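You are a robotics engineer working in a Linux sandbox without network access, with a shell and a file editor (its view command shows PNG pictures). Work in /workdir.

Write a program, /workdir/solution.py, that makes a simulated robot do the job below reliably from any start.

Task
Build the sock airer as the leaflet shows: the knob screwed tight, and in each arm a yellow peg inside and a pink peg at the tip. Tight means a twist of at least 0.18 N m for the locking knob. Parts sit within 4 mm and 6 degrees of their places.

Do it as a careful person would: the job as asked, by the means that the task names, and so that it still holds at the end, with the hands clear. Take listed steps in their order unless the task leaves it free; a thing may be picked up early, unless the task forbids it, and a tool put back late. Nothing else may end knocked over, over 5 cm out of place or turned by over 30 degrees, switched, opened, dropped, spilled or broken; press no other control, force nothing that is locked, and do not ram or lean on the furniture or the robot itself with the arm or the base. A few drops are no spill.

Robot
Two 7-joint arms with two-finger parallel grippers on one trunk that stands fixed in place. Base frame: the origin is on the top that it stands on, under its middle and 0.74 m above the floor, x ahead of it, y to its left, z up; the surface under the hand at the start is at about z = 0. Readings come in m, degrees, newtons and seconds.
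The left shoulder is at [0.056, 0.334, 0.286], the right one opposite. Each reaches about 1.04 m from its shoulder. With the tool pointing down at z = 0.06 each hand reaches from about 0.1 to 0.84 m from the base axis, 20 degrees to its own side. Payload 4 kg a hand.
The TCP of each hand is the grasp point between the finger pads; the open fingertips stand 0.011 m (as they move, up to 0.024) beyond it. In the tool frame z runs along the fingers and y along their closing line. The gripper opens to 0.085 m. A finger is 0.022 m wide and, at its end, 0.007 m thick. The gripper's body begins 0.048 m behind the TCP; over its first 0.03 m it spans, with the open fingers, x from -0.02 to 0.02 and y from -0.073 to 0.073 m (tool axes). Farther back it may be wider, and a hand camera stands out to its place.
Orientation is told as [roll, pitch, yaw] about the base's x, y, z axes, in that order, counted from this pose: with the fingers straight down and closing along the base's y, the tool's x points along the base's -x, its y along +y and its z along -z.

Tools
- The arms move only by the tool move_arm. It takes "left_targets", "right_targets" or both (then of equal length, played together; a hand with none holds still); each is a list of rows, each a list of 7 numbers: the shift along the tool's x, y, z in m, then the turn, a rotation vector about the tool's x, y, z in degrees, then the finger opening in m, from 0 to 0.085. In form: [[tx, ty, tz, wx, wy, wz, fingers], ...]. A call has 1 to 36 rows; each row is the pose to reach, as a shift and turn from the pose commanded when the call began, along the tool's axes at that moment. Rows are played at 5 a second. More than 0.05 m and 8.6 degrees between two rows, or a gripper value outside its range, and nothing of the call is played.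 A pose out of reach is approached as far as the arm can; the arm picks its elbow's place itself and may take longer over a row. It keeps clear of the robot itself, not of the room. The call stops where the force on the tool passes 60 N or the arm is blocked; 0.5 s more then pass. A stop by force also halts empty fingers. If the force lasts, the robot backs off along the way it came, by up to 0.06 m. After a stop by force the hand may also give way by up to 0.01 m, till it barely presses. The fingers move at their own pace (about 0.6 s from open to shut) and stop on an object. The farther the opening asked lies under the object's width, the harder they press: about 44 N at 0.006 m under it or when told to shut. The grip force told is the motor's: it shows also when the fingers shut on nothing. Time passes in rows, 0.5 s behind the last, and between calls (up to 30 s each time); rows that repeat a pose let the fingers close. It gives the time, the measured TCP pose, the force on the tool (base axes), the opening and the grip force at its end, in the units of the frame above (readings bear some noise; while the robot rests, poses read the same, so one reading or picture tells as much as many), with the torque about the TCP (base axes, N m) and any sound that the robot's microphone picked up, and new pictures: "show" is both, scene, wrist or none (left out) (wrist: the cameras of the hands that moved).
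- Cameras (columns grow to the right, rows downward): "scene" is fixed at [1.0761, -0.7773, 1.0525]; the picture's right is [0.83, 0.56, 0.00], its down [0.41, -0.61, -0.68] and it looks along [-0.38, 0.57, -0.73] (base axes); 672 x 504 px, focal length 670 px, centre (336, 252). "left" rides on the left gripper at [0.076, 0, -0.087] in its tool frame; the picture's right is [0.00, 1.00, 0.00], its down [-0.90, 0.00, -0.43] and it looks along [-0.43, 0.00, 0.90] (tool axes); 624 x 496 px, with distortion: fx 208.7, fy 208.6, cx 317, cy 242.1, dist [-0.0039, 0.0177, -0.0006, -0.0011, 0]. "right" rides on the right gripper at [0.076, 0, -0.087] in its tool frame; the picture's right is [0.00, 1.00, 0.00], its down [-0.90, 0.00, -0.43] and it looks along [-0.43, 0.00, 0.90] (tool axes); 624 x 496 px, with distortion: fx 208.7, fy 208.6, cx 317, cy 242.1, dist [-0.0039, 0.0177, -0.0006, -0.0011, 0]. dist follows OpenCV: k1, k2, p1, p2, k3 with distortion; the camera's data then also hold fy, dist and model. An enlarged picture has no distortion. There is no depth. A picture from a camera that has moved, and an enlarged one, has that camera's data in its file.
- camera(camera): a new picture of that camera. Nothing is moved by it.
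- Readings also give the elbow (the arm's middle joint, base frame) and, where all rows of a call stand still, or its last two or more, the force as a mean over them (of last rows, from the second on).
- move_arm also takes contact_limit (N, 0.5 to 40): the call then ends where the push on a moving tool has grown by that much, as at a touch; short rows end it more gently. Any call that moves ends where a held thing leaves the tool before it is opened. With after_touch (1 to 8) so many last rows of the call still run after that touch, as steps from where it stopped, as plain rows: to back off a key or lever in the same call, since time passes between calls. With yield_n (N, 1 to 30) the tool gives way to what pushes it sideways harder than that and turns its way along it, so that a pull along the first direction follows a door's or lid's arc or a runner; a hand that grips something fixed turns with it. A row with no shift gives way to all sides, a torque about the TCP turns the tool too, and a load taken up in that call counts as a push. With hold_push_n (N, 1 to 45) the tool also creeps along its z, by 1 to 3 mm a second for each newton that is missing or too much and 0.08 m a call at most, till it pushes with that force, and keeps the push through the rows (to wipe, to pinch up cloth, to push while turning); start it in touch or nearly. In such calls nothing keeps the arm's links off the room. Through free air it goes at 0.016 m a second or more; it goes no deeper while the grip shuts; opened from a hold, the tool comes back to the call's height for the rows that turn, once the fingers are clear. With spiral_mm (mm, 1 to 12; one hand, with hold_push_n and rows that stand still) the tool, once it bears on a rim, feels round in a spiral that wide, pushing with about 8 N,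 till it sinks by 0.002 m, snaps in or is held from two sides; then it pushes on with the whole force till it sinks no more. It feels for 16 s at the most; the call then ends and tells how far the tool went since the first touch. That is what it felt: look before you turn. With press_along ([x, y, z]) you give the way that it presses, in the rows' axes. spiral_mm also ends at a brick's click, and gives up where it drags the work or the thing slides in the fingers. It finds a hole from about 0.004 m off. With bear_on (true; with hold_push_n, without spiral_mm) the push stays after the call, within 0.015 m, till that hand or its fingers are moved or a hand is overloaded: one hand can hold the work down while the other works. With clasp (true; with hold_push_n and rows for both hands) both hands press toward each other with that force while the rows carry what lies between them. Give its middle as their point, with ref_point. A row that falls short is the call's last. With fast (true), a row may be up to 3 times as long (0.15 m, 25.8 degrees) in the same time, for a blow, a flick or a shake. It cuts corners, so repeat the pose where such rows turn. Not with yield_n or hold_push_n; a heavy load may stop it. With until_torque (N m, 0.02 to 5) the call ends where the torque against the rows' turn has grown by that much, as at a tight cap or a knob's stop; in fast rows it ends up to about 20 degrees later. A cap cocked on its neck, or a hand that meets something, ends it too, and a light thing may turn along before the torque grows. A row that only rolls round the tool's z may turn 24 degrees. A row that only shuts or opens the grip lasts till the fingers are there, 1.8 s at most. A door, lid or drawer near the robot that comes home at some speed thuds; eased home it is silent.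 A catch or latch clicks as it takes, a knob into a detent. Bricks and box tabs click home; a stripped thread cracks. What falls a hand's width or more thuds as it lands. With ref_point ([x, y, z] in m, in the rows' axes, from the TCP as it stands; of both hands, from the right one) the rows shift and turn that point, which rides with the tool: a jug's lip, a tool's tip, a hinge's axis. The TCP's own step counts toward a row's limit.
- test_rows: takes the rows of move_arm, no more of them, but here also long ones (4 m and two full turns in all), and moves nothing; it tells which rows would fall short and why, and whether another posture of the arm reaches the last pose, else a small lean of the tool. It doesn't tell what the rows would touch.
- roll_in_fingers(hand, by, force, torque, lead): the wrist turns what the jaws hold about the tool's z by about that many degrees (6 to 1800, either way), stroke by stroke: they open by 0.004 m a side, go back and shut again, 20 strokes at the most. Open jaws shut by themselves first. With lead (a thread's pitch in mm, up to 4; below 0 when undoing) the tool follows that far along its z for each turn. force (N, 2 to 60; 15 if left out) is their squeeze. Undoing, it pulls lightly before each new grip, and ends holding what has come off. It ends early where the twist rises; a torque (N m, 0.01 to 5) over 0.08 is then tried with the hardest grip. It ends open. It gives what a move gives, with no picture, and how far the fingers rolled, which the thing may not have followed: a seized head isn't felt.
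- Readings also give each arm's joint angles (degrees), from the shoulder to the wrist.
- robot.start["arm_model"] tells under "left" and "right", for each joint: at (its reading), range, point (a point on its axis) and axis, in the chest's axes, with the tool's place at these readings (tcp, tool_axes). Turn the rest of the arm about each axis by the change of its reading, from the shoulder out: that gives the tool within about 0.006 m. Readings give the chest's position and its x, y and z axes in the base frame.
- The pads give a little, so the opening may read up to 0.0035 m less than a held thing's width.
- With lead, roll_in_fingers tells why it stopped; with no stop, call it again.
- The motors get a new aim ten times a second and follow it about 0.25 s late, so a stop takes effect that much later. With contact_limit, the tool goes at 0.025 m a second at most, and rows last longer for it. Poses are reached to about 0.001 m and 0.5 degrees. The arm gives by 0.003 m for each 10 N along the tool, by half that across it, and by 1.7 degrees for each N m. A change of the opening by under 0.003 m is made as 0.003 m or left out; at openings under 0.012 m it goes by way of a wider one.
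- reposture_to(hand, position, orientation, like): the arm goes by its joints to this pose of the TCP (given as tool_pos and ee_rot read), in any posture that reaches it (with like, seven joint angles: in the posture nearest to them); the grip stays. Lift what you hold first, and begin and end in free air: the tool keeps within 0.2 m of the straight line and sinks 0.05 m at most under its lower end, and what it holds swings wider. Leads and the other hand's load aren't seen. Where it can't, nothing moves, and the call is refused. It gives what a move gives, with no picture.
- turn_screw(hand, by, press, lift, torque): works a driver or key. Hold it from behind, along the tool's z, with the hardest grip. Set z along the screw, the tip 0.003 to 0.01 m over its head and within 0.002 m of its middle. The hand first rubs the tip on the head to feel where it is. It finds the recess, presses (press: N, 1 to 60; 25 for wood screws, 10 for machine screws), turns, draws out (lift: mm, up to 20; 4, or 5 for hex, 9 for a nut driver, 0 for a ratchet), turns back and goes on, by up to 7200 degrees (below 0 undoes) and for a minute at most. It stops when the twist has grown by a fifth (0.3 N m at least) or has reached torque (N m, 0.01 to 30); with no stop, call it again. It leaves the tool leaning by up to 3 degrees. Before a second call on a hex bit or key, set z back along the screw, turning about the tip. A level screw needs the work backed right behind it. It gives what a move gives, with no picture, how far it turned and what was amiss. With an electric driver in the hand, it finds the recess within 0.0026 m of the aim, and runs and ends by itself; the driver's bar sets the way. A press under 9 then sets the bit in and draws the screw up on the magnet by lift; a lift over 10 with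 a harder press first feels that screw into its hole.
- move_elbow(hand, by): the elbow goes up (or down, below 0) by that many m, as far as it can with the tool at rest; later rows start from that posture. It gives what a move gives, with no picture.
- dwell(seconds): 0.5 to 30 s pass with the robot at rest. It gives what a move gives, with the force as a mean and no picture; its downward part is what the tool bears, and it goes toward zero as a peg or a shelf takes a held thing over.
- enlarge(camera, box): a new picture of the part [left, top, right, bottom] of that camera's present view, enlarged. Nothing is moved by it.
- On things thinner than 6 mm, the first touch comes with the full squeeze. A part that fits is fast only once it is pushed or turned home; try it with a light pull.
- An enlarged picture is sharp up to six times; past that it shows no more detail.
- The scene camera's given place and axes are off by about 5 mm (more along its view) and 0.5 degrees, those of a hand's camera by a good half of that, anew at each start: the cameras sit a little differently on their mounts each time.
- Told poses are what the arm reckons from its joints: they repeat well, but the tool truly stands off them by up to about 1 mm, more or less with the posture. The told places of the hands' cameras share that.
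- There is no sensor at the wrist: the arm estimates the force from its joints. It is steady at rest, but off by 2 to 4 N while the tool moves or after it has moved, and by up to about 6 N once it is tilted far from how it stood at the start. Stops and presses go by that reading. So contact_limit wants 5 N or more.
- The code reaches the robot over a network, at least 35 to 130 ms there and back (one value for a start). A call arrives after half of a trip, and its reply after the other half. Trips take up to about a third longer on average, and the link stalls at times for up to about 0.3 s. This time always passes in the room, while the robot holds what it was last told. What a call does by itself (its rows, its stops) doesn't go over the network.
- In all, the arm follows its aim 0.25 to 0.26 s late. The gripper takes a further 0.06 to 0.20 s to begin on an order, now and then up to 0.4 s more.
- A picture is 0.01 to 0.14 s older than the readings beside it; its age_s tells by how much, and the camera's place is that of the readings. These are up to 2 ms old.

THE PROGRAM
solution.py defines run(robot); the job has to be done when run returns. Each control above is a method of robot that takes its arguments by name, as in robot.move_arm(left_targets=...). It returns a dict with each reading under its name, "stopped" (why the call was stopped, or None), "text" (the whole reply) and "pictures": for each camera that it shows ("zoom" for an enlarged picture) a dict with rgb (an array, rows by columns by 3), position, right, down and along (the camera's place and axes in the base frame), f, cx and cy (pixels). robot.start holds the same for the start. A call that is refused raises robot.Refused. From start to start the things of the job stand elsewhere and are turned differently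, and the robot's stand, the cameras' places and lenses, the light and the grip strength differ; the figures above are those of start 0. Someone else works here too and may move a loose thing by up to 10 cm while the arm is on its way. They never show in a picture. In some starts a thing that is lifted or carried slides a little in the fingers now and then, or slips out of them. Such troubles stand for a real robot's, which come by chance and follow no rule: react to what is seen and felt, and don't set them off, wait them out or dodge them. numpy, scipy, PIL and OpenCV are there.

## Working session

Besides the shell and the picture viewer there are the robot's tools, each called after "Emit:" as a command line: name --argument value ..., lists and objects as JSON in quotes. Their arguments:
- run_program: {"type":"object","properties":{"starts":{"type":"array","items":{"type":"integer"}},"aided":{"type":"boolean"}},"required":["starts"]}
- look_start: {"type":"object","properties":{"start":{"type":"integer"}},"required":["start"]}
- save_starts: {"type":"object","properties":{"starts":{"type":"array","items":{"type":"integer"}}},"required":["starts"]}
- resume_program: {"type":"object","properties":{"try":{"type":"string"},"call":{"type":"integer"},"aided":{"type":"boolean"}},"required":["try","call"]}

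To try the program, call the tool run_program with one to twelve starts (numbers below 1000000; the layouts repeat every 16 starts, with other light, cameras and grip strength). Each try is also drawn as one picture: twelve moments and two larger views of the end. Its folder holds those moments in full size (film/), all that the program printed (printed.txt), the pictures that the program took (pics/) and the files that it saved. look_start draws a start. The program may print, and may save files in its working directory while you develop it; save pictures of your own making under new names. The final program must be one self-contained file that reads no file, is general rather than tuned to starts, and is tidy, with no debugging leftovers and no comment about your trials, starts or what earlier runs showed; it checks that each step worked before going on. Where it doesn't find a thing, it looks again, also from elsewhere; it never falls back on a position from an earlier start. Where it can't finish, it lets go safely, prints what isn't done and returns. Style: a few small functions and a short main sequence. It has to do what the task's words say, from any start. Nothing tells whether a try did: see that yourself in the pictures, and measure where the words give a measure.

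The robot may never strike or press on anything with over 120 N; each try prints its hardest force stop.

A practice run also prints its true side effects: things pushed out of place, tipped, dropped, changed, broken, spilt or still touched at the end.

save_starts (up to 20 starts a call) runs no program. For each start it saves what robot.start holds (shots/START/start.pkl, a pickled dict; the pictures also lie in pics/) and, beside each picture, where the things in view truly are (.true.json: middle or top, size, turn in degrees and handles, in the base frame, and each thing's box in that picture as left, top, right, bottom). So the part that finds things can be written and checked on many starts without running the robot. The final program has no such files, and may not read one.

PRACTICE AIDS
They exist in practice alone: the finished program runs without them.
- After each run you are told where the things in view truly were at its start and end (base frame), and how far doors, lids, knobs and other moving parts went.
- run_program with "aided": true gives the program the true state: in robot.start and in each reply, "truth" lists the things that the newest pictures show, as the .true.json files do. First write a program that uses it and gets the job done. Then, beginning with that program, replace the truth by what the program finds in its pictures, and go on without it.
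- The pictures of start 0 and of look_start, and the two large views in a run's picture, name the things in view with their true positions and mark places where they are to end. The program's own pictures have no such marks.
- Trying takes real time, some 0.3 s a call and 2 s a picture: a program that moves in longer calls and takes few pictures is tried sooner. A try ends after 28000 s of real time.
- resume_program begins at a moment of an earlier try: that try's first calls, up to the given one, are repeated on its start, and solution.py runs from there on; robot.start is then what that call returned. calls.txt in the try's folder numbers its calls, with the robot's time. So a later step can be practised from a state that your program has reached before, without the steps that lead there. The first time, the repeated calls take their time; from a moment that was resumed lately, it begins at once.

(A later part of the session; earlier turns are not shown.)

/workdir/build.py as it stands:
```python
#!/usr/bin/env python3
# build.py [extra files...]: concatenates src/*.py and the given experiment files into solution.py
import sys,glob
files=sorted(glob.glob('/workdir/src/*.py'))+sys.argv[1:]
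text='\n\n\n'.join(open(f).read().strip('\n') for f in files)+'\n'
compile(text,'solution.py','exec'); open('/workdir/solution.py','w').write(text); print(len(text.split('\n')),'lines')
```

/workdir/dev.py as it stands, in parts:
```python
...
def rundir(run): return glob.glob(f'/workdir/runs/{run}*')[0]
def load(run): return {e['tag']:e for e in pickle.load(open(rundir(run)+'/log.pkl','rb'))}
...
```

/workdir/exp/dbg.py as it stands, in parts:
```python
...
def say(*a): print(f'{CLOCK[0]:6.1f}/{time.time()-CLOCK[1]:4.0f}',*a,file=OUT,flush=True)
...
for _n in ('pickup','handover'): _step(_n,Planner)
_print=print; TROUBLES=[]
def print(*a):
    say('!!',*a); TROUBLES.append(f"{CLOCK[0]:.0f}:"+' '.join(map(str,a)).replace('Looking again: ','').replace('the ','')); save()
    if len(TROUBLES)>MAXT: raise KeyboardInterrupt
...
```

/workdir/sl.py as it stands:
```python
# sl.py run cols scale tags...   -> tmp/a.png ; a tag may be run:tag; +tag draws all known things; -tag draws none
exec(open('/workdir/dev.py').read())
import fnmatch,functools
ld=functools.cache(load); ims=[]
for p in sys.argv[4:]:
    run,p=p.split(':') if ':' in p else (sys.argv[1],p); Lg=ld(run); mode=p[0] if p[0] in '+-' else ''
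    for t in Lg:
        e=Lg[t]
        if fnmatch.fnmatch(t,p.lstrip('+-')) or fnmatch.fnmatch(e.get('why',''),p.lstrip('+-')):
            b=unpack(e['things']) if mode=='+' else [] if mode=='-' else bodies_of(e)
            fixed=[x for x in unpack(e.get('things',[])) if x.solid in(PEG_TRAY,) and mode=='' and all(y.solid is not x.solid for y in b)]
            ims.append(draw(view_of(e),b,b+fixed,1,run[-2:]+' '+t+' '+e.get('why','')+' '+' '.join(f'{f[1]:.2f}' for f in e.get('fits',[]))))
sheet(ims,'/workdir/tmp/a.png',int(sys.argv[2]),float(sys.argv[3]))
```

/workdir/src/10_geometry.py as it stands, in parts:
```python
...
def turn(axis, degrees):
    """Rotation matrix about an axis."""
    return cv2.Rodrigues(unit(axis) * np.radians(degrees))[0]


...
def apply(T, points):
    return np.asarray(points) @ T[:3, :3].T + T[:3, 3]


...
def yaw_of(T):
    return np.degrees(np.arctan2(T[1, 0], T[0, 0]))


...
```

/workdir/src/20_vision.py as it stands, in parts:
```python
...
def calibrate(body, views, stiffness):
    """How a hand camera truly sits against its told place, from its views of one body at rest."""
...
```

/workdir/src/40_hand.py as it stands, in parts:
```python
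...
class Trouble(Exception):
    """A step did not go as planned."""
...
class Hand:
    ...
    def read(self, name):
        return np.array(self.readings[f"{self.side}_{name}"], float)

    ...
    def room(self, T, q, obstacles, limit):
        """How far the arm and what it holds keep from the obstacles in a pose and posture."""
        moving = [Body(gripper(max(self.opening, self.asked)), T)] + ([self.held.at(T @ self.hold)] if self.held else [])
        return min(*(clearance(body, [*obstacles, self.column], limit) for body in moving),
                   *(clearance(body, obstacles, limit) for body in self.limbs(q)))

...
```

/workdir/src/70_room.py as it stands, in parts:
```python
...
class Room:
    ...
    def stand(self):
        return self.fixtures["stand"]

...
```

Emit:
run_program --starts '[51]'

```text
start 51: the program crashed; ended at 0 s after 0 calls; force stops 0; side effects: none; picture: runs/014_start51/film.png
truly, at the start (base frame, m): airer stand middle [0.544, -0.061, 0.077], turned -42.0 degrees; airer hub middle [0.445, 0.195, 0.017], turned 90.0 degrees; airer arm middle [0.636, -0.382, 0.015], turned -93.0 degrees; yellow sock peg middle [0.615, 0.179, 0.029], turned 90.0 degrees; pink sock peg middle [0.615, 0.223, 0.029], turned 90.0 degrees; airer arm middle [0.583, -0.32, 0.023], turned 92.0 degrees; yellow sock peg middle [0.615, 0.267, 0.029], turned 90.0 degrees; pink sock peg middle [0.615, 0.311, 0.029], turned 90.0 degrees; airer arm middle [0.537, -0.322, 0.023], turned 92.0 degrees; yellow sock peg middle [0.57, 0.223, 0.029], turned 90.0 degrees; pink sock peg middle [0.578, 0.1, 0.024], turned -88.0 degrees; airer arm middle [0.491, -0.324, 0.023], turned 92.0 degrees; yellow sock peg middle [0.57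, 0.311, 0.029], turned 90.0 degrees; pink sock peg middle [0.57, 0.267, 0.029], turned 90.0 degrees; airer arm middle [0.445, -0.326, 0.023], turned 92.0 degrees; yellow sock peg middle [0.53, 0.095, 0.024], turned -159.0 degrees
truly, at the end (base frame, m): airer stand middle [0.544, -0.061, 0.077], turned -42.0 degrees; airer hub middle [0.445, 0.195, 0.017], turned 90.0 degrees; airer arm middle [0.636, -0.382, 0.015], turned -93.0 degrees; yellow sock peg middle [0.615, 0.179, 0.029], turned 90.0 degrees; pink sock peg middle [0.615, 0.223, 0.029], turned 90.0 degrees; airer arm middle [0.583, -0.32, 0.023], turned 92.0 degrees; yellow sock peg middle [0.615, 0.267, 0.029], turned 90.0 degrees; pink sock peg middle [0.615, 0.311, 0.029], turned 90.0 degrees; airer arm middle [0.537, -0.322, 0.023], turned 92.0 degrees; yellow sock peg middle [0.57, 0.223, 0.029], turned 90.0 degrees; pink sock peg middle [0.578, 0.1, 0.024], turned -88.0 degrees; airer arm middle [0.491, -0.324, 0.023], turned 92.0 degrees; yellow sock peg middle [0.57, 0.311, 0.029], turned 90.0 degrees; pink sock peg middle [0.57, 0.267, 0.029], turned 90.0 degrees; airer arm middle [0.445, -0.326, 0.023], turned 92.0 degrees; yellow sock peg middle [0.53, 0.095, 0.024], turned -159.0 degrees
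 real 0s
Traceback (most recent call last):
  File "solution.py", line 1962, in run
    try: _run(robot)
         ~~~~^^^^^^^
  File "solution.py", line 1881, in run
    all(mount_all(room, kind, problems) for kind in KINDS)
    ~~~^^^^^^^^^^^^^^^^^^^^^^^^^^^^^^^^^^^^^^^^^^^^^^^^^^^
  File "solution.py", line 1881, in <genexpr>
    all(mount_all(room, kind, problems) for kind in KINDS)
        ~~~~~~~~~^^^^^^^^^^^^^^^^^^^^^^
  File "solution.py", line 1860, in mount_all
    survey(room, kind)
    ~~~~~~^^^^^^^^^^^^
  File "solution.py", line 1945, in inner
    if not owner: say('>>',name,*[x.side if isinstance(x,Hand) else x.name if isinstance(x,Kind) else x.kind.name if isinstance(x,Seat) else '' for x in a])
                  ~~~^^^^^^^^^^^^^^^^^^^^^^^^^^^^^^^^^^^^^^^^^^^^^^^^^^^^^^^^^^^^^^^^^^^^^^^^^^^^^^^^^^^^^^^^^^^^^^^^^^^^^^^^^^^^^^^^^^^^^^^^^^^^^^^^^^^^^^^
  File "solution.py", line 1895, in say
    def say(*a): print(f'{CLOCK[0]:6.1f}/{time.time()-CLOCK[1]:4.0f}',*a,file=OUT,flush=True)
                 ~~~~~^^^^^^^^^^^^^^^^^^^^^^^^^^^^^^^^^^^^^^^^^^^^^^^^^^^^^^^^^^^^^^^^^^^^^^^
TypeError: print() got an unexpected keyword argument 'file'

During handling of the above exception, another exception occurred:

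Traceback (most recent call last):
  File "solution.py", line 1964, in run
    except Exception: say(traceback.format_exc()); _print(traceback.format_exc()[-600:])
                      ~~~^^^^^^^^^^^^^^^^^^^^^^^^
  File "solution.py", line 1895, in say
    def say(*a): print(f'{CLOCK[0]:6.1f}/{time.time()-CLOCK[1]:4.0f}',*a,file=OUT,flush=True)
                 ~~~~~^^^^^^^^^^^^^^^^^^^^^^^^^^^^^^^^^^^^^^^^^^^^^^^^^^^^^^^^^^^^^^^^^^^^^^^
TypeError: print() got an unexpected keyword argument 'file'
```

```bash
cd /workdir && python3 - <<'EOF'
s=open('exp/dbg.py').read()
s=s.replace("def say(*a): print(","_print=print\ndef say(*a): _print(").replace("_print=print; TROUBLES","TROUBLES")
open('exp/dbg.py','w').write(s)
EOF
python3 build.py exp/dbg.py
```

```text
1974 lines
```

Emit:
run_program --starts '[51]'

```text
start 51: the program ran to its end; ended at 40 s after 20 calls; force stops 0; side effects: none; picture: runs/015_start51/film.png
truly, at the start (base frame, m): airer stand middle [0.544, -0.061, 0.077], turned -42.0 degrees; airer hub middle [0.445, 0.195, 0.017], turned 90.0 degrees; airer arm middle [0.636, -0.382, 0.015], turned -93.0 degrees; yellow sock peg middle [0.615, 0.179, 0.029], turned 90.0 degrees; pink sock peg middle [0.615, 0.223, 0.029], turned 90.0 degrees; airer arm middle [0.583, -0.32, 0.023], turned 92.0 degrees; yellow sock peg middle [0.615, 0.267, 0.029], turned 90.0 degrees; pink sock peg middle [0.615, 0.311, 0.029], turned 90.0 degrees; airer arm middle [0.537, -0.322, 0.023], turned 92.0 degrees; yellow sock peg middle [0.57, 0.223, 0.029], turned 90.0 degrees; pink sock peg middle [0.578, 0.1, 0.024], turned -88.0 degrees; airer arm middle [0.491, -0.324, 0.023], turned 92.0 degrees; yellow sock peg middle [0.57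, 0.311, 0.029], turned 90.0 degrees; pink sock peg middle [0.57, 0.267, 0.029], turned 90.0 degrees; airer arm middle [0.445, -0.326, 0.023], turned 92.0 degrees; yellow sock peg middle [0.53, 0.095, 0.024], turned -159.0 degrees
truly, at the end (base frame, m): airer stand middle [0.544, -0.061, 0.077], turned -42.0 degrees; airer hub middle [0.445, 0.195, 0.017], turned 90.0 degrees; airer arm middle [0.636, -0.382, 0.015], turned -93.0 degrees; yellow sock peg middle [0.615, 0.179, 0.029], turned 90.0 degrees; pink sock peg middle [0.615, 0.223, 0.029], turned 90.0 degrees; airer arm middle [0.583, -0.32, 0.023], turned 92.0 degrees; yellow sock peg middle [0.615, 0.267, 0.029], turned 90.0 degrees; pink sock peg middle [0.615, 0.311, 0.029], turned 90.0 degrees; airer arm middle [0.537, -0.322, 0.023], turned 92.0 degrees; yellow sock peg middle [0.57, 0.223, 0.029], turned 90.0 degrees; pink sock peg middle [0.578, 0.1, 0.024], turned -88.0 degrees; airer arm middle [0.491, -0.324, 0.023], turned 92.0 degrees; yellow sock peg middle [0.57, 0.311, 0.029], turned 90.0 degrees; pink sock peg middle [0.57, 0.267, 0.029], turned 90.0 degrees; airer arm middle [0.445, -0.326, 0.023], turned 92.0 degrees; yellow sock peg middle [0.53, 0.095, 0.024], turned -159.0 degrees
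ution.py", line 1517, in survey
    calibrate_camera(room, hand)
    ~~~~~~~~~~~~~~~~^^^^^^^^^^^^
  File "solution.py", line 1483, in calibrate_camera
    mount, T = calibrate(room.stand, views, spring((10, 10, 0.2), 0.05))
               ~~~~~~~~~^^^^^^^^^^^^^^^^^^^^^^^^^^^^^^^^^^^^^^^^^^^^^^^^
  File "solution.py", line 545, in calibrate
    x = robust_step(*map(np.concatenate, zip(*columns)), both,
                    np.r_[difference(body.T, moved.T), difference(np.eye(4), mount)])
TypeError: robust_step() missing 4 required positional arguments: 'weight', 'sigma', 'stiffness', and 'pull'

 real 33s
```

```bash
cd /workdir && cut -c1-220 runs/015_start51/trace.txt | head -40; python3 - <<'EOF'
exec(open('/workdir/dev.py').read())
R=pickle.load(open(rundir('015')+'/room.pkl','rb'))
for n,T,c in R['things']: print(n,T[:3,3],yaw_of(T))
EOF
python3 sl.py 015 3 0.8 '+v*'
```

```text
   0.0/   0 >> survey  hub
   6.2/   4    c1 r 28 travel<park p=[ 423.  -539.9  359.3] F=[-1.1  0.2 -1.5] op=85.2 [-23.  14.  10.  80.  -3.  86.   2.] 
  11.7/   7    c2 l 24 travel<go p=[480.6 330.6 360.2] F=[-0.5 -0.3  1.1] op=85.2 [-24.  18. -34.  78.  10.  87.  -9.] 
  13.9/   9    c4 l 7 travel<go p=[403.4  88.4 358.7] F=[-0.1  1.2  1.4] op=85.2 [  4.  21. -47.  78.  15.  88. -14.] 
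  15.4/  11    c6 l 4 travel<go p=[445.2  60.6 360.9] F=[ 1.4  0.  -1.2] op=85.2  
  19.2/  14    c8 l 12 travel<park p=[423.7 539.1 360.3] F=[0.6 0.8 1.7] op=85.2 [-44.  16. -19.  79.   5.  86.  -5.] 
  21.2/  15    c9 r 6 travel<go p=[ 481.1 -330.2  360.2] F=[-1.1  1.   0.4] op=85.2 [-3. 15. -4. 79.  1. 86. -1.] 
  23.3/  17    c11 r 7 travel<go p=[402.8 -89.7 361.3] F=[-1.2 -0.4 -0.2] op=85.2 [ 21.  16. -19.  79.   5.  86.  -4.] 
  24.7/  18    c13 r 4 travel<go p=[445.3 -61.  360.4] F=[ 0.5 -0.8 -0.6] op=85.2  
  24.7/  19  fit v0 find_fixture<find_fixtures LEAFLET p=[290.9  -9.2  -0.1] yaw=5.4 tilt=0.0 score=0.65 seen=6928 d=[-3.1 -1.2 -0.1 -0.  -0.  -0.6] 0.1s
  24.7/  20  fit v0 find_fixture<find_fixtures STAND p=[540.1 -61.1  -0. ] yaw=1.3 tilt=0.0 score=0.59 seen=7189 d=[-1.9 -1.1 -0.   0.   0.   1.3] 0.5s
  24.7/  20  fit v0 find_fixture<find_fixtures PEG_TRAY p=[527.  242.   -0.2] yaw=-0.0 tilt=0.0 score=0.60 seen=17089 d=[-3.  -2.  -0.2 -0.  -0.  -0. ] 0.6s
  24.7/  21  fit v0 find_fixture<find_fixtures ARM_TRAY p=[ 514.1 -317.7   -0.3] yaw=2.4 tilt=0.0 score=0.58 seen=15869 d=[ 0.1 -1.7 -0.3  0.   0.   0.4] 0.7s
  29.0/  23    c15 r 4 travel<go p=[508.8 -78.8 233.9] F=[-0.6  0.3  0.2] op=85.2  
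  32.9/  26    c17 r 16 travel<go p=[571.6 -79.8 234.5] F=[-0.6  0.2  0. ] op=85.2 [  7.  45. -42.  64.  29.  81. 106.] 
  40.1/  31    c19 r 32 travel<go p=[539.4 -24.4 233.5] F=[-0.3  1.  -0.5] op=85.2 [  39.   39.   13.   64.   -8.   78. -117.] 
  40.1/  32  fit v6 calibrate_camera<survey STAND p=[544.1 -61.2  -0. ] yaw=1.2 tilt=0.1 score=0.79 seen=2081 d=[-0.  0. -0.  0.  0. -0.] 0.0s
  40.1/  32  fit v6 measure_hexagon<calibrate_camera HEXAGON p=[544.  -61.3  -0.2] yaw=18.1 tilt=0.0 score=0.84 seen=266 d=[-0.  -0.1 -0.2  0.   0.  16.8] 0.1s
  40.1/  33 Traceback (most recent call last):
  File "solution.py", line 1963, in run
    try: _run(robot)
         ~~~~^^^^^^^
  File "solution.py", line 1881, in run
    all(mount_all(room, kind, problems) for kind in KINDS)
    ~~~^^^^^^^^^^^^^^^^^^^^^^^^^^^^^^^^^^^^^^^^^^^^^^^^^^^
  File "solution.py", line 1881, in <genexpr>
    all(mount_all(room, kind, problems) for kind in KINDS)
        ~~~~~~~~~^^^^^^^^^^^^^^^^^^^^^^
  File "solution.py", line 1860, in mount_all
    survey(room, kind)
    ~~~~~~^^^^^^^^^^^^
  File "solution.py", line 1947, in inner
    t=time.time(); r=fn(*a,**k)
                     ~~^^^^^^^^
  File "solution.py", line 1517, in survey
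    calibrate_camera(room, hand)
    ~~~~~~~~~~~~~~~~^^^^^^^^^^^^
  File "solution.py", line 1483, in calibrate_camera
    mount, T = calibrate(room.stand, views, spring((10, 10, 0.2), 0.05))
               ~~~~~~~~~^^^^^^^^^^^^^^^^^^^^^^^^^^^^^^^^^^^^^^^^^^^^^^^^
LEAFLET [ 0.29 -0.01  0.  ] 5.3661194791353175
STAND [ 0.54 -0.06  0.  ] 18.052742748102272
PEG_TRAY [0.53 0.24 0.  ] -0.023137299605233485
ARM_TRAY [ 0.51 -0.32  0.  ] 2.375300191535438
```

View /workdir/tmp/a.png

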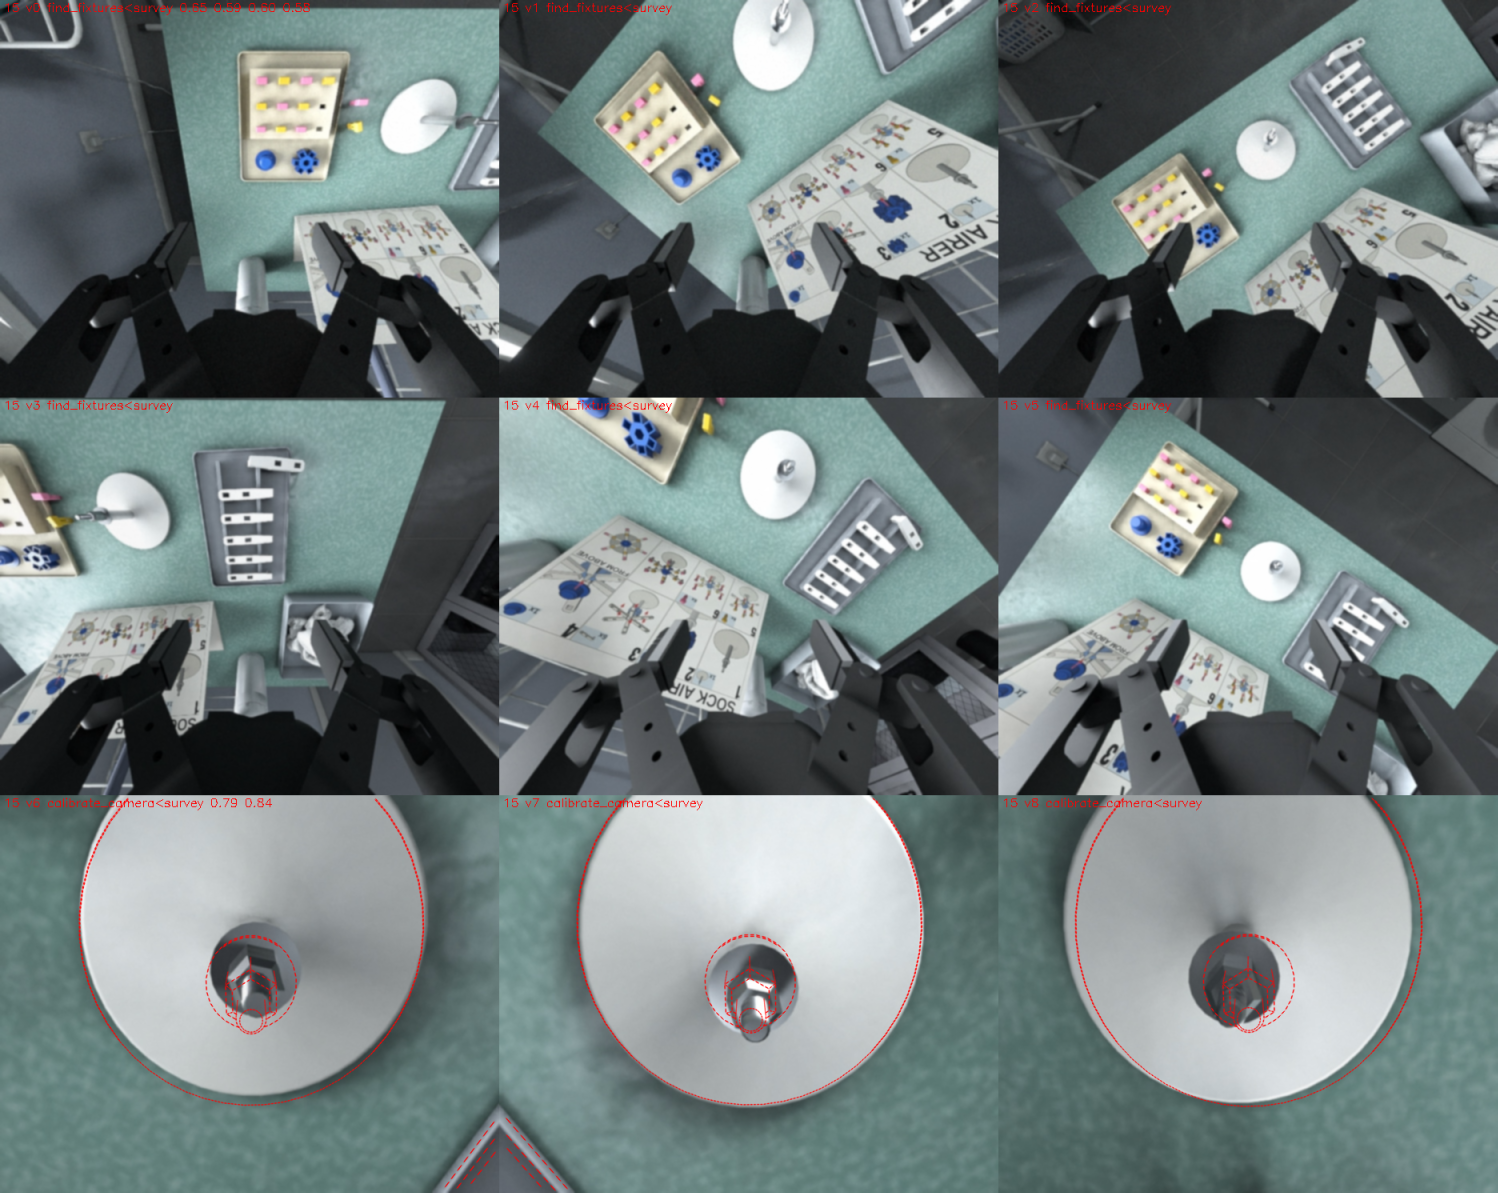

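```bash
cd /workdir && cat > sub.py <<'EOF'
def sub(p,old,new):
    p='/workdir/src/'+p if '/' not in p else p
    import glob; p=glob.glob(p+'*')[0]; s=open(p).read(); assert s.count(old)==1,(p,s.count(old),old); open(p,'w').write(s.replace(old,new))
EOF
python3 - <<'EOF'
from sub import sub
sub('40','''        obstacles = [thing for thing in things if thing is not self.held] + self.other.bodies
        for i in''','''        obstacles = [thing for thing in things if thing not in (self.held, self.other.held)] + self.other.parked_bodies
        for i in''')
sub('70','''    mount, T = calibrate(room.stand''','''    if not views:
        raise Trouble("no camera gets to the stand")
    mount, T = calibrate(room.stand''')
sub('80','''    spots += [apply(room.stand.T, turn(Z, way) @ X * 0.2) for way in range(0, 360, 30)]
''','')
sub('80','a free spot of a tray or of the table','a free spot in a tray')
EOF
python3 build.py exp/dbg.py
```

```text
1975 lines
```

Emit:
run_program --starts '[51]'

```text
start 51: the program ran to its end; ended at 937 s after 665 calls; force stops 0; side effects: none; picture: runs/016_start51/film.png
truly, at the start (base frame, m): airer stand middle [0.544, -0.061, 0.077], turned -42.0 degrees; airer hub middle [0.445, 0.195, 0.017], turned 90.0 degrees; airer arm middle [0.636, -0.382, 0.015], turned -93.0 degrees; yellow sock peg middle [0.615, 0.179, 0.029], turned 90.0 degrees; pink sock peg middle [0.615, 0.223, 0.029], turned 90.0 degrees; airer arm middle [0.583, -0.32, 0.023], turned 92.0 degrees; yellow sock peg middle [0.615, 0.267, 0.029], turned 90.0 degrees; pink sock peg middle [0.615, 0.311, 0.029], turned 90.0 degrees; airer arm middle [0.537, -0.322, 0.023], turned 92.0 degrees; yellow sock peg middle [0.57, 0.223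, 0.029], turned 90.0 degrees; pink sock peg middle [0.578, 0.1, 0.024], turned -88.0 degrees; airer arm middle [0.491, -0.324, 0.023], turned 92.0 degrees; yellow sock peg middle [0.57, 0.311, 0.029], turned 90.0 degrees; pink sock peg middle [0.57, 0.267, 0.029], turned 90.0 degrees; airer arm middle [0.445, -0.326, 0.023], turned 92.0 degrees; yellow sock peg middle [0.53, 0.095, 0.024], turned -159.0 degrees
truly, at the end (base frame, m): airer stand middle [0.544, -0.061, 0.077], turned -42.0 degrees; airer hub middle [0.544, -0.061, 0.118], turned 18.0 degrees; airer arm middle [0.53, -0.133, 0.123], turned -102.0 degrees; yellow sock peg middle [0.615, 0.179, 0.029], turned 90.0 degrees; pink sock peg middle [0.615, 0.223, 0.029], turned 90.0 degrees; airer arm middle [0.599, -0.11, 0.123], turned -42.0 degrees; yellow sock peg middle [0.615, 0.267, 0.029], turned 90.0 degrees; pink sock peg middle [0.615, 0.311, 0.029], turned 90.0 degrees; airer arm middle [0.489, -0.012, 0.123], turned 138.0 degrees; yellow sock peg middle [0.57, 0.223, 0.029], turned 90.0 degrees; pink sock peg middle [0.578, 0.1, 0.024], turned -88.0 degrees; airer arm middle [0.559, 0.011, 0.123], turned 78.0 degrees; yellow sock peg middle [0.57, 0.311, 0.029], turned 90.0 degrees; pink sock peg middle [0.57, 0.267, 0.029], turned 90.0 degrees; airer arm middle [0.614, -0.038, 0.123], turned 18.0 degrees; yellow sock peg middle [0.53, 0.095, 0.024], turned -159.0 degrees
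223:airer is not where it was. | 281:airer is not where it was. | 527:arm is not where it was. | 581:arm is not where it was. | 647:arm is not where it was. | 708:arm is not where it was. | 775:arm is not where it was. | 864:fingers did not get part. | 937:fingers did not get part. real 1068s
```

```bash
cd /workdir && grep -v "   c[0-9]" runs/016_start51/trace.txt | cut -c1-190 | sed -n 1,110p
```

```text
   0.0/   0 >> survey  hub
  26.3/  20  fit v0 find_fixture<find_fixtures LEAFLET p=[291.   -9.5  -0.2] yaw=5.3 tilt=0.1 score=0.65 seen=6915 d=[-3.  -1.5 -0.2 -0.  -0.  -0.7] 0.1s
  26.3/  21  fit v0 find_fixture<find_fixtures STAND p=[540.1 -61.   -0. ] yaw=1.7 tilt=0.0 score=0.59 seen=7191 d=[-1.9 -1.  -0.   0.   0.   1.7] 0.7s
  26.3/  22  fit v0 find_fixture<find_fixtures PEG_TRAY p=[527.1 241.7  -0.3] yaw=0.1 tilt=0.0 score=0.60 seen=17073 d=[-2.9 -2.3 -0.3  0.  -0.   0.1] 0.7s
  26.3/  22  fit v0 find_fixture<find_fixtures ARM_TRAY p=[ 514.3 -316.9   -0.2] yaw=2.0 tilt=0.0 score=0.59 seen=15871 d=[ 0.3 -0.9 -0.2 -0.   0.   2. ] 0.7s
  42.0/  33  fit v6 calibrate_camera<survey STAND p=[544.2 -61.2  -0. ] yaw=1.7 tilt=0.0 score=0.67 seen=2078 d=[ 0.  0. -0.  0.  0. -0.] 0.0s
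  42.0/  33  fit v6 measure_hexagon<calibrate_camera HEXAGON p=[544.2 -61.2  -0.2] yaw=17.5 tilt=0.0 score=0.66 seen=267 d=[ 0.   0.  -0.2  0.   0.  15.7] 0.1s
  61.2/  46  fit v9 calibrate_camera<survey STAND p=[543.4 -61.5  -0.5] yaw=17.5 tilt=0.0 score=0.83 seen=1987 d=[-0.   0.  -0.1  0.   0.   0. ] 0.0s
  61.2/  46  fit v9 measure_hexagon<calibrate_camera HEXAGON p=[543.5 -61.5  -0.3] yaw=18.1 tilt=0.0 score=0.77 seen=303 d=[ 0.   0.  -0.3 -0.   0.   0.6] 0.1s
  61.2/  46 >> explore    
  71.6/  54  fit v13 explore<survey ARM_TRAY p=[ 515.6 -319.4    0.1] yaw=2.2 tilt=0.1 score=0.57 seen=2140 d=[ 1.3 -2.5  0.1  0.   0.   0.2] 0.1s
  71.6/  57  idn v14 explore<survey arm p=[ 638.5 -333.3   32.9] yaw=-92.5 tilt=12.6 score=0.87 seen=558  2.3s
  71.6/  61  idn v15 explore<survey arm p=[ 447.8 -375.8   29. ] yaw=92.2 tilt=0.3 score=0.94 seen=422  2.4s
  71.6/  65  idn v16 explore<survey arm p=[ 493.6 -374.    29.1] yaw=92.2 tilt=0.3 score=0.94 seen=417  2.2s
  71.6/  69  idn v17 explore<survey arm p=[ 585.1 -370.4   28.5] yaw=92.3 tilt=1.6 score=0.98 seen=364  1.9s
  71.6/  73  idn v18 explore<survey arm p=[ 538.6 -372.2   29. ] yaw=92.2 tilt=4.4 score=0.99 seen=330  2.3s
  71.6/  76  idn v19 explore<survey arm p=[ 402.  -377.6   28.8] yaw=92.2 tilt=0.4 score=0.95 seen=427  2.3s
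  71.6/  76 >> explore    
  91.8/  82  fit v21 explore<survey PEG_TRAY p=[529.4 244.2  -0.6] yaw=0.2 tilt=0.1 score=0.63 seen=2450 d=[ 2.3  2.5 -0.6  0.1 -0.1  0.2] 0.1s
  91.8/  84  idn v22 explore<survey hub p=[445.1 290.7  43.4] yaw=-175.6 tilt=121.9 score=0.09 seen=384  0.9s
  91.8/  85  idn v23 explore<survey hub p=[445.5 194.2   4.9] yaw=-89.8 tilt=0.3 score=0.74 seen=615  0.8s
  91.8/  87  idn v24 explore<survey locking knob p=[444.7 293.7   4.3] yaw=118.7 tilt=0.1 score=0.78 seen=279  0.6s
  91.8/  88  idn v25 explore<survey yellow peg p=[524.6 266.2  38. ] yaw=90.3 tilt=0.2 score=0.60 seen=73  0.1s
  91.8/  89  idn v26 explore<survey yellow peg p=[569.2 222.5  38. ] yaw=89.7 tilt=0.9 score=0.82 seen=74  0.2s
  91.8/  90  idn v27 explore<survey yellow peg p=[568.6 311.   38. ] yaw=89.9 tilt=1.5 score=0.67 seen=80  0.2s
  91.8/  91  idn v28 explore<survey yellow peg p=[614.2 266.6  38. ] yaw=89.8 tilt=0.6 score=0.84 seen=81  0.2s
  91.8/  91  idn v29 explore<survey yellow peg p=[614.5 178.8  38. ] yaw=90.5 tilt=0.4 score=0.91 seen=82  0.2s
  91.8/  93  idn v30 explore<survey yellow peg p=[530.1  95.2  33. ] yaw=22.4 tilt=0.6 score=0.72 seen=125  0.6s
  91.8/  94  idn v31 explore<survey pink peg p=[524.5 222.3  38. ] yaw=90.4 tilt=0.1 score=0.82 seen=72  0.2s
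  91.8/  94  idn v32 explore<survey pink peg p=[569.3 266.3  38. ] yaw=90.3 tilt=0.4 score=0.84 seen=75  0.2s
  91.8/  95  idn v33 explore<survey pink peg p=[524.2 310.   38. ] yaw=90.2 tilt=0.1 score=0.89 seen=78  0.2s
  91.8/  96  idn v34 explore<survey pink peg p=[614.4 222.6  38. ] yaw=90.2 tilt=0.2 score=0.73 seen=81  0.2s
  91.8/  97  idn v35 explore<survey pink peg p=[613.9 310.4  38. ] yaw=90.1 tilt=0.1 score=0.79 seen=88  0.2s
  91.8/  98  idn v36 explore<survey pink peg p=[577.9 100.1  32.8] yaw=91.7 tilt=0.2 score=0.62 seen=109  0.6s
  91.8/  98 >> pick_up  hub
  91.8/  98   plan pickup {'cost': 0.176, 'part': array([445., 194.,   5.]), 'hand': 'left', 'grasp': ((0, 0, 1), 62), 'opening': 76} 0.2s
 102.5/ 101  idn v37 measure_loose<pick_up hub p=[444.6 194.1   3.4] yaw=-89.8 tilt=0.1 score=0.83 seen=531 d=[-0.9 -0.1 -1.4 -0.   0.2 -0. ] 0.4s
 102.5/ 101   plan pickup {'cost': 0.132, 'part': array([445., 194.,   3.]), 'hand': 'left', 'grasp': ((0, 0, 1), 62), 'opening': 76} 0.0s
 114.6/ 113  fit v38 measure_held<deliver blueHUB p=[443.5 192.9 103.5] yaw=-89.7 tilt=0.4 score=0.77 seen=597 d=[-0.  -0.6  0.1  0.   0.   0.1] 0.2s
 114.6/ 113 >> insert  left  
 118.3/ 118  fit v39 measure_held<insert blueHUB p=[533.7 -33.7 178.2] yaw=-162.0 tilt=0.3 score=0.76 seen=601 d=[ 0.4 -0.7 -0.4  0.1  0.1  0. ] 0.2s
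 118.3/ 119  fit v40 measure_seat<insert STAND p=[543.4 -61.5  -0.7] yaw=18.1 tilt=0.1 score=0.82 seen=375 d=[-0.1 -0.1 -0.7  0.   0.1  0. ] 0.1s
 118.3/ 119  fit v40 measure_hexagon<measure_seat HEXAGON p=[543.5 -61.7  -0. ] yaw=18.5 tilt=0.0 score=0.68 seen=92 d=[ 0.1 -0.1 -0.   0.   0.   0.4] 0.1s
 119.8/ 120 >> enter left 
 126.0/ 125 << enter True
 126.0/ 125 >> push left  
 128.3/ 128 << push 0.00183
 128.3/ 129  fit v41 measure_held<insert blueHUB p=[543.4 -61.3 104.1] yaw=-161.5 tilt=0.1 score=0.77 seen=563 d=[-0.1 -0.  -0.1  0.1 -0.1  0. ] 0.3s
 128.3/ 129 >> leave_in_seat  left  
 132.1/ 131 >> inspect  left hub
 132.1/ 132  fit v42 measure_seat<inspect STAND p=[543.2 -61.9  -0.3] yaw=18.5 tilt=0.1 score=0.92 seen=110 d=[-0.2 -0.3 -0.3  0.   0.1  0. ] 0.2s
 132.1/ 133  fit v43 inspect<leave_in_seat blueHUB p=[543.5 -61.3 104.3] yaw=-161.4 tilt=0.2 score=0.85 seen=602 d=[0.1 0.6 0.3 0.2 0.1 0.1] 0.2s
 132.1/ 133 << inspect home True
 132.1/ 133 >> pick_up  arm
 132.1/ 133   plan pickup {'cost': 0.854, 'part': array([ 448., -376.,   29.]), 'hand': 'right', 'grasp': ((1, 0, 1), 19), 'opening': 33} 0.5s
 143.2/ 140  idn v44 measure_loose<pick_up arm p=[ 447.1 -375.6   28.7] yaw=92.2 tilt=0.7 score=0.94 seen=329 d=[-0.7  0.2 -0.3  0.4  0.1  0.1] 0.1s
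 143.2/ 140   plan pickup {'cost': 0.059, 'part': array([ 447., -376.,   29.]), 'hand': 'right', 'grasp': ((1, 0, 1), 19), 'opening': 33} 0.1s
 154.3/ 149  fit v45 measure_held<deliver ARM p=[ 448.4 -376.3  128. ] yaw=92.2 tilt=0.2 score=0.92 seen=279 d=[ 0.8 -0.1 -0.3 -0.4 -0.1 -0. ] 0.1s
 154.3/ 149 >> insert  right  
 157.7/ 154  fit v46 measure_held<insert ARM p=[537.  -63.  199.5] yaw=18.5 tilt=0.4 score=0.81 seen=279 d=[ 0.5  0.2  0.1 -0.2  0.2 -0. ] 0.1s
 157.7/ 154  fit v47 measure_seat<insert blueHUB p=[544.8 -60.9 104.8] yaw=-161.8 tilt=0.1 score=0.84 seen=141 d=[ 1.4  0.4  0.2  0.   0.1 -0.4] 0.2s
 159.0/ 155 >> enter right 
 165.1/ 161 << enter True
 165.1/ 161 >> push right  
 167.1/ 164 << push 0.00228
 167.1/ 165  fit v48 measure_held<insert ARM p=[567.2 -53.4 130.9] yaw=18.4 tilt=0.5 score=0.73 seen=279 d=[-0.   0.3 -0.3  0.2  0.2 -0. ] 0.1s
 167.1/ 165 >> leave_in_seat  right  
 170.6/ 168 >> inspect  right arm
 170.6/ 169  fit v49 measure_seat<inspect blueHUB p=[543.9 -61.3 105.5] yaw=-161.8 tilt=1.9 score=0.85 seen=380 d=[-0.9 -0.4  0.9 -0.6  1.8 -0. ] 0.2s
 170.6/ 170  fit v50 inspect<leave_in_seat ARM p=[567.1 -53.4 131.5] yaw=18.2 tilt=4.9 score=0.82 seen=328 d=[ 0.7  0.5  0.6 -1.2  4.8  0. ] 0.1s
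 170.6/ 170 << inspect home True
 170.6/ 170 >> pick_up  arm
 170.6/ 170   plan pickup {'cost': 0.215, 'part': array([ 494., -374.,   29.]), 'hand': 'right', 'grasp': ((1, 0, 1), 19), 'opening': 33} 0.1s
 174.6/ 173  idn v51 measure_loose<pick_up arm p=[ 492.8 -373.5   28.7] yaw=92.2 tilt=0.7 score=0.95 seen=328 d=[-0.7  0.5 -0.5  0.5  0.   0. ] 0.1s
 174.6/ 173   plan pickup {'cost': 0.102, 'part': array([ 493., -373.,   29.]), 'hand': 'right', 'grasp': ((1, 0, 1), 19), 'opening': 33} 0.0s
 186.4/ 183  fit v52 measure_held<deliver ARM p=[ 493.1 -374.1  128.3] yaw=92.3 tilt=0.6 score=0.94 seen=276 d=[ 0.5 -0.4 -1.1 -0.3 -0.1 -0.1] 0.1s
 186.4/ 183 >> insert  right  
 189.5/ 187  fit v53 measure_held<insert ARM p=[544.2 -68.  198.1] yaw=78.3 tilt=0.5 score=0.78 seen=276 d=[-0.2 -0.2  0.5 -0.4 -0.1  0. ] 0.1s
 189.5/ 188  fit v54 measure_seat<insert blueHUB p=[543.7 -61.5 104.8] yaw=-162.3 tilt=0.8 score=0.81 seen=87 d=[-1.1 -0.5  0.2  0.2  0.8 -0.5] 0.2s
 190.8/ 189 >> enter right 
 196.8/ 196 << enter True
 196.8/ 196 >> push right  
 198.8/ 199 << push 0.0015300000000000001
 198.8/ 200  fit v55 measure_held<insert ARM p=[548.6 -38.9 131. ] yaw=77.3 tilt=0.7 score=0.82 seen=276 d=[0.1 0.5 0.1 0.  0.3 0.1] 0.1s
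 198.8/ 200 >> leave_in_seat  right  
 202.2/ 203 >> inspect  right arm
 202.2/ 204  fit v56 measure_seat<inspect blueHUB p=[543.7 -61.2 105.5] yaw=-161.8 tilt=1.7 score=0.80 seen=324 d=[-0.3  0.4  0.9 -1.3  1.2  0.6] 0.2s
 202.2/ 205  fit v57 inspect<leave_in_seat ARM p=[549.4 -37.6 131.6] yaw=78.2 tilt=4.8 score=0.82 seen=328 d=[ 0.6  0.7  0.6 -4.3  2.1 -0.1] 0.1s
 202.2/ 205 << inspect home True
 202.2/ 205 >> pick_up  arm
 202.2/ 205   plan pickup {'cost': 0.043, 'part': array([ 402., -378.,   29.]), 'hand': 'right', 'grasp': ((1, 0, 1), 19), 'opening': 33} 0.1s
 206.2/ 208  idn v58 measure_loose<pick_up arm p=[ 400.9 -377.2   28.7] yaw=92.2 tilt=0.5 score=0.92 seen=329 d=[-1.1  0.4 -0.1  0.3 -0.1  0. ] 0.1s
 206.2/ 208   plan pickup {'cost': 0.054, 'part': array([ 401., -377.,   29.]), 'hand': 'right', 'grasp': ((1, 0, 1), 19), 'opening': 33} 0.0s
 217.7/ 217  fit v59 measure_held<deliver ARM p=[ 400.8 -378.1  128.9] yaw=92.3 tilt=0.5 score=0.90 seen=278 d=[ 0.5 -0.1 -0.7 -0.2 -0.1  0.1] 0.1s
 217.7/ 217 >> insert  right  
 222.7/ 224  fit v60 measure_held<insert ARM p=[540.  -55.7 198.3] yaw=-41.8 tilt=0.3 score=0.83 seen=275 d=[-0.1  0.   0.3  0.1  0.3  0. ] 0.1s
 222.7/ 225  fit v61 measure_seat<insert blueHUB p=[543.6 -60.7 104.8] yaw=-161.2 tilt=0.3 score=0.54 seen=98 d=[-0.6 -0.1  0.2 -0.3  0.2  0.6] 0.1s
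 222.7/ 225 !! Looking again: the airer is not where it was.
 222.7/ 225 >> take_stock 
 222.7/ 225 >> survey  arm
 245.2/ 253  fit v62 find_fixture<find_fixtures LEAFLET p=[289.2 -14.3   0.1] yaw=5.2 tilt=0.0 score=0.67 seen=6659 d=[-4.8 -2.3  0.1 -0.   0.  -0.8] 0.2s
 245.2/ 253  fit v62 find_fixture<find_fixtures STAND p=[544.  -60.6   0.1] yaw=-0.3 tilt=0.0 score=0.84 seen=4791 d=[ 2.  -0.6  0.1  0.  -0.  -0.3] 0.6s
 245.2/ 254  fit v62 find_fixture<find_fixtures PEG_TRAY p=[530.2 243.3  -0.1] yaw=0.2 tilt=0.0 score=0.64 seen=16783 d=[ 0.2 -0.7 -0.1 -0.  -0.   0.2] 0.7s
 245.2/ 255  fit v62 find_fixture<find_fixtures ARM_TRAY p=[ 513.6 -319.3   -0.1] yaw=2.3 tilt=0.0 score=0.62 seen=15167 d=[-0.4  0.7 -0.1 -0.   0.   2.3] 0.7s
 245.2/ 255 >> explore    
 256.6/ 268  fit v69 explore<survey ARM_TRAY p=[ 511.7 -316.9    0.4] yaw=2.5 tilt=0.1 score=0.49 seen=2873 d=[-4.   2.5  0.4 -0.1  0.   0.3] 0.2s
 256.6/ 271  idn v70 explore<survey arm p=[ 585.  -371.8   26.4] yaw=93.2 tilt=2.4 score=0.66 seen=266  2.1s
 256.6/ 276  idn v71 explore<survey arm p=[ 538.7 -370.    38.4] yaw=92.5 tilt=179.2 score=0.76 seen=281  2.0s
 256.6/ 280  idn v72 explore<survey arm p=[ 601.  -197.    10.5] yaw=118.0 tilt=113.8 score=0.41 seen=91  1.7s
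 256.6/ 284  idn v73 explore<survey arm p=[ 538.8 -369.2   38.4] yaw=92.6 tilt=179.4 score=0.73 seen=145  1.8s
```

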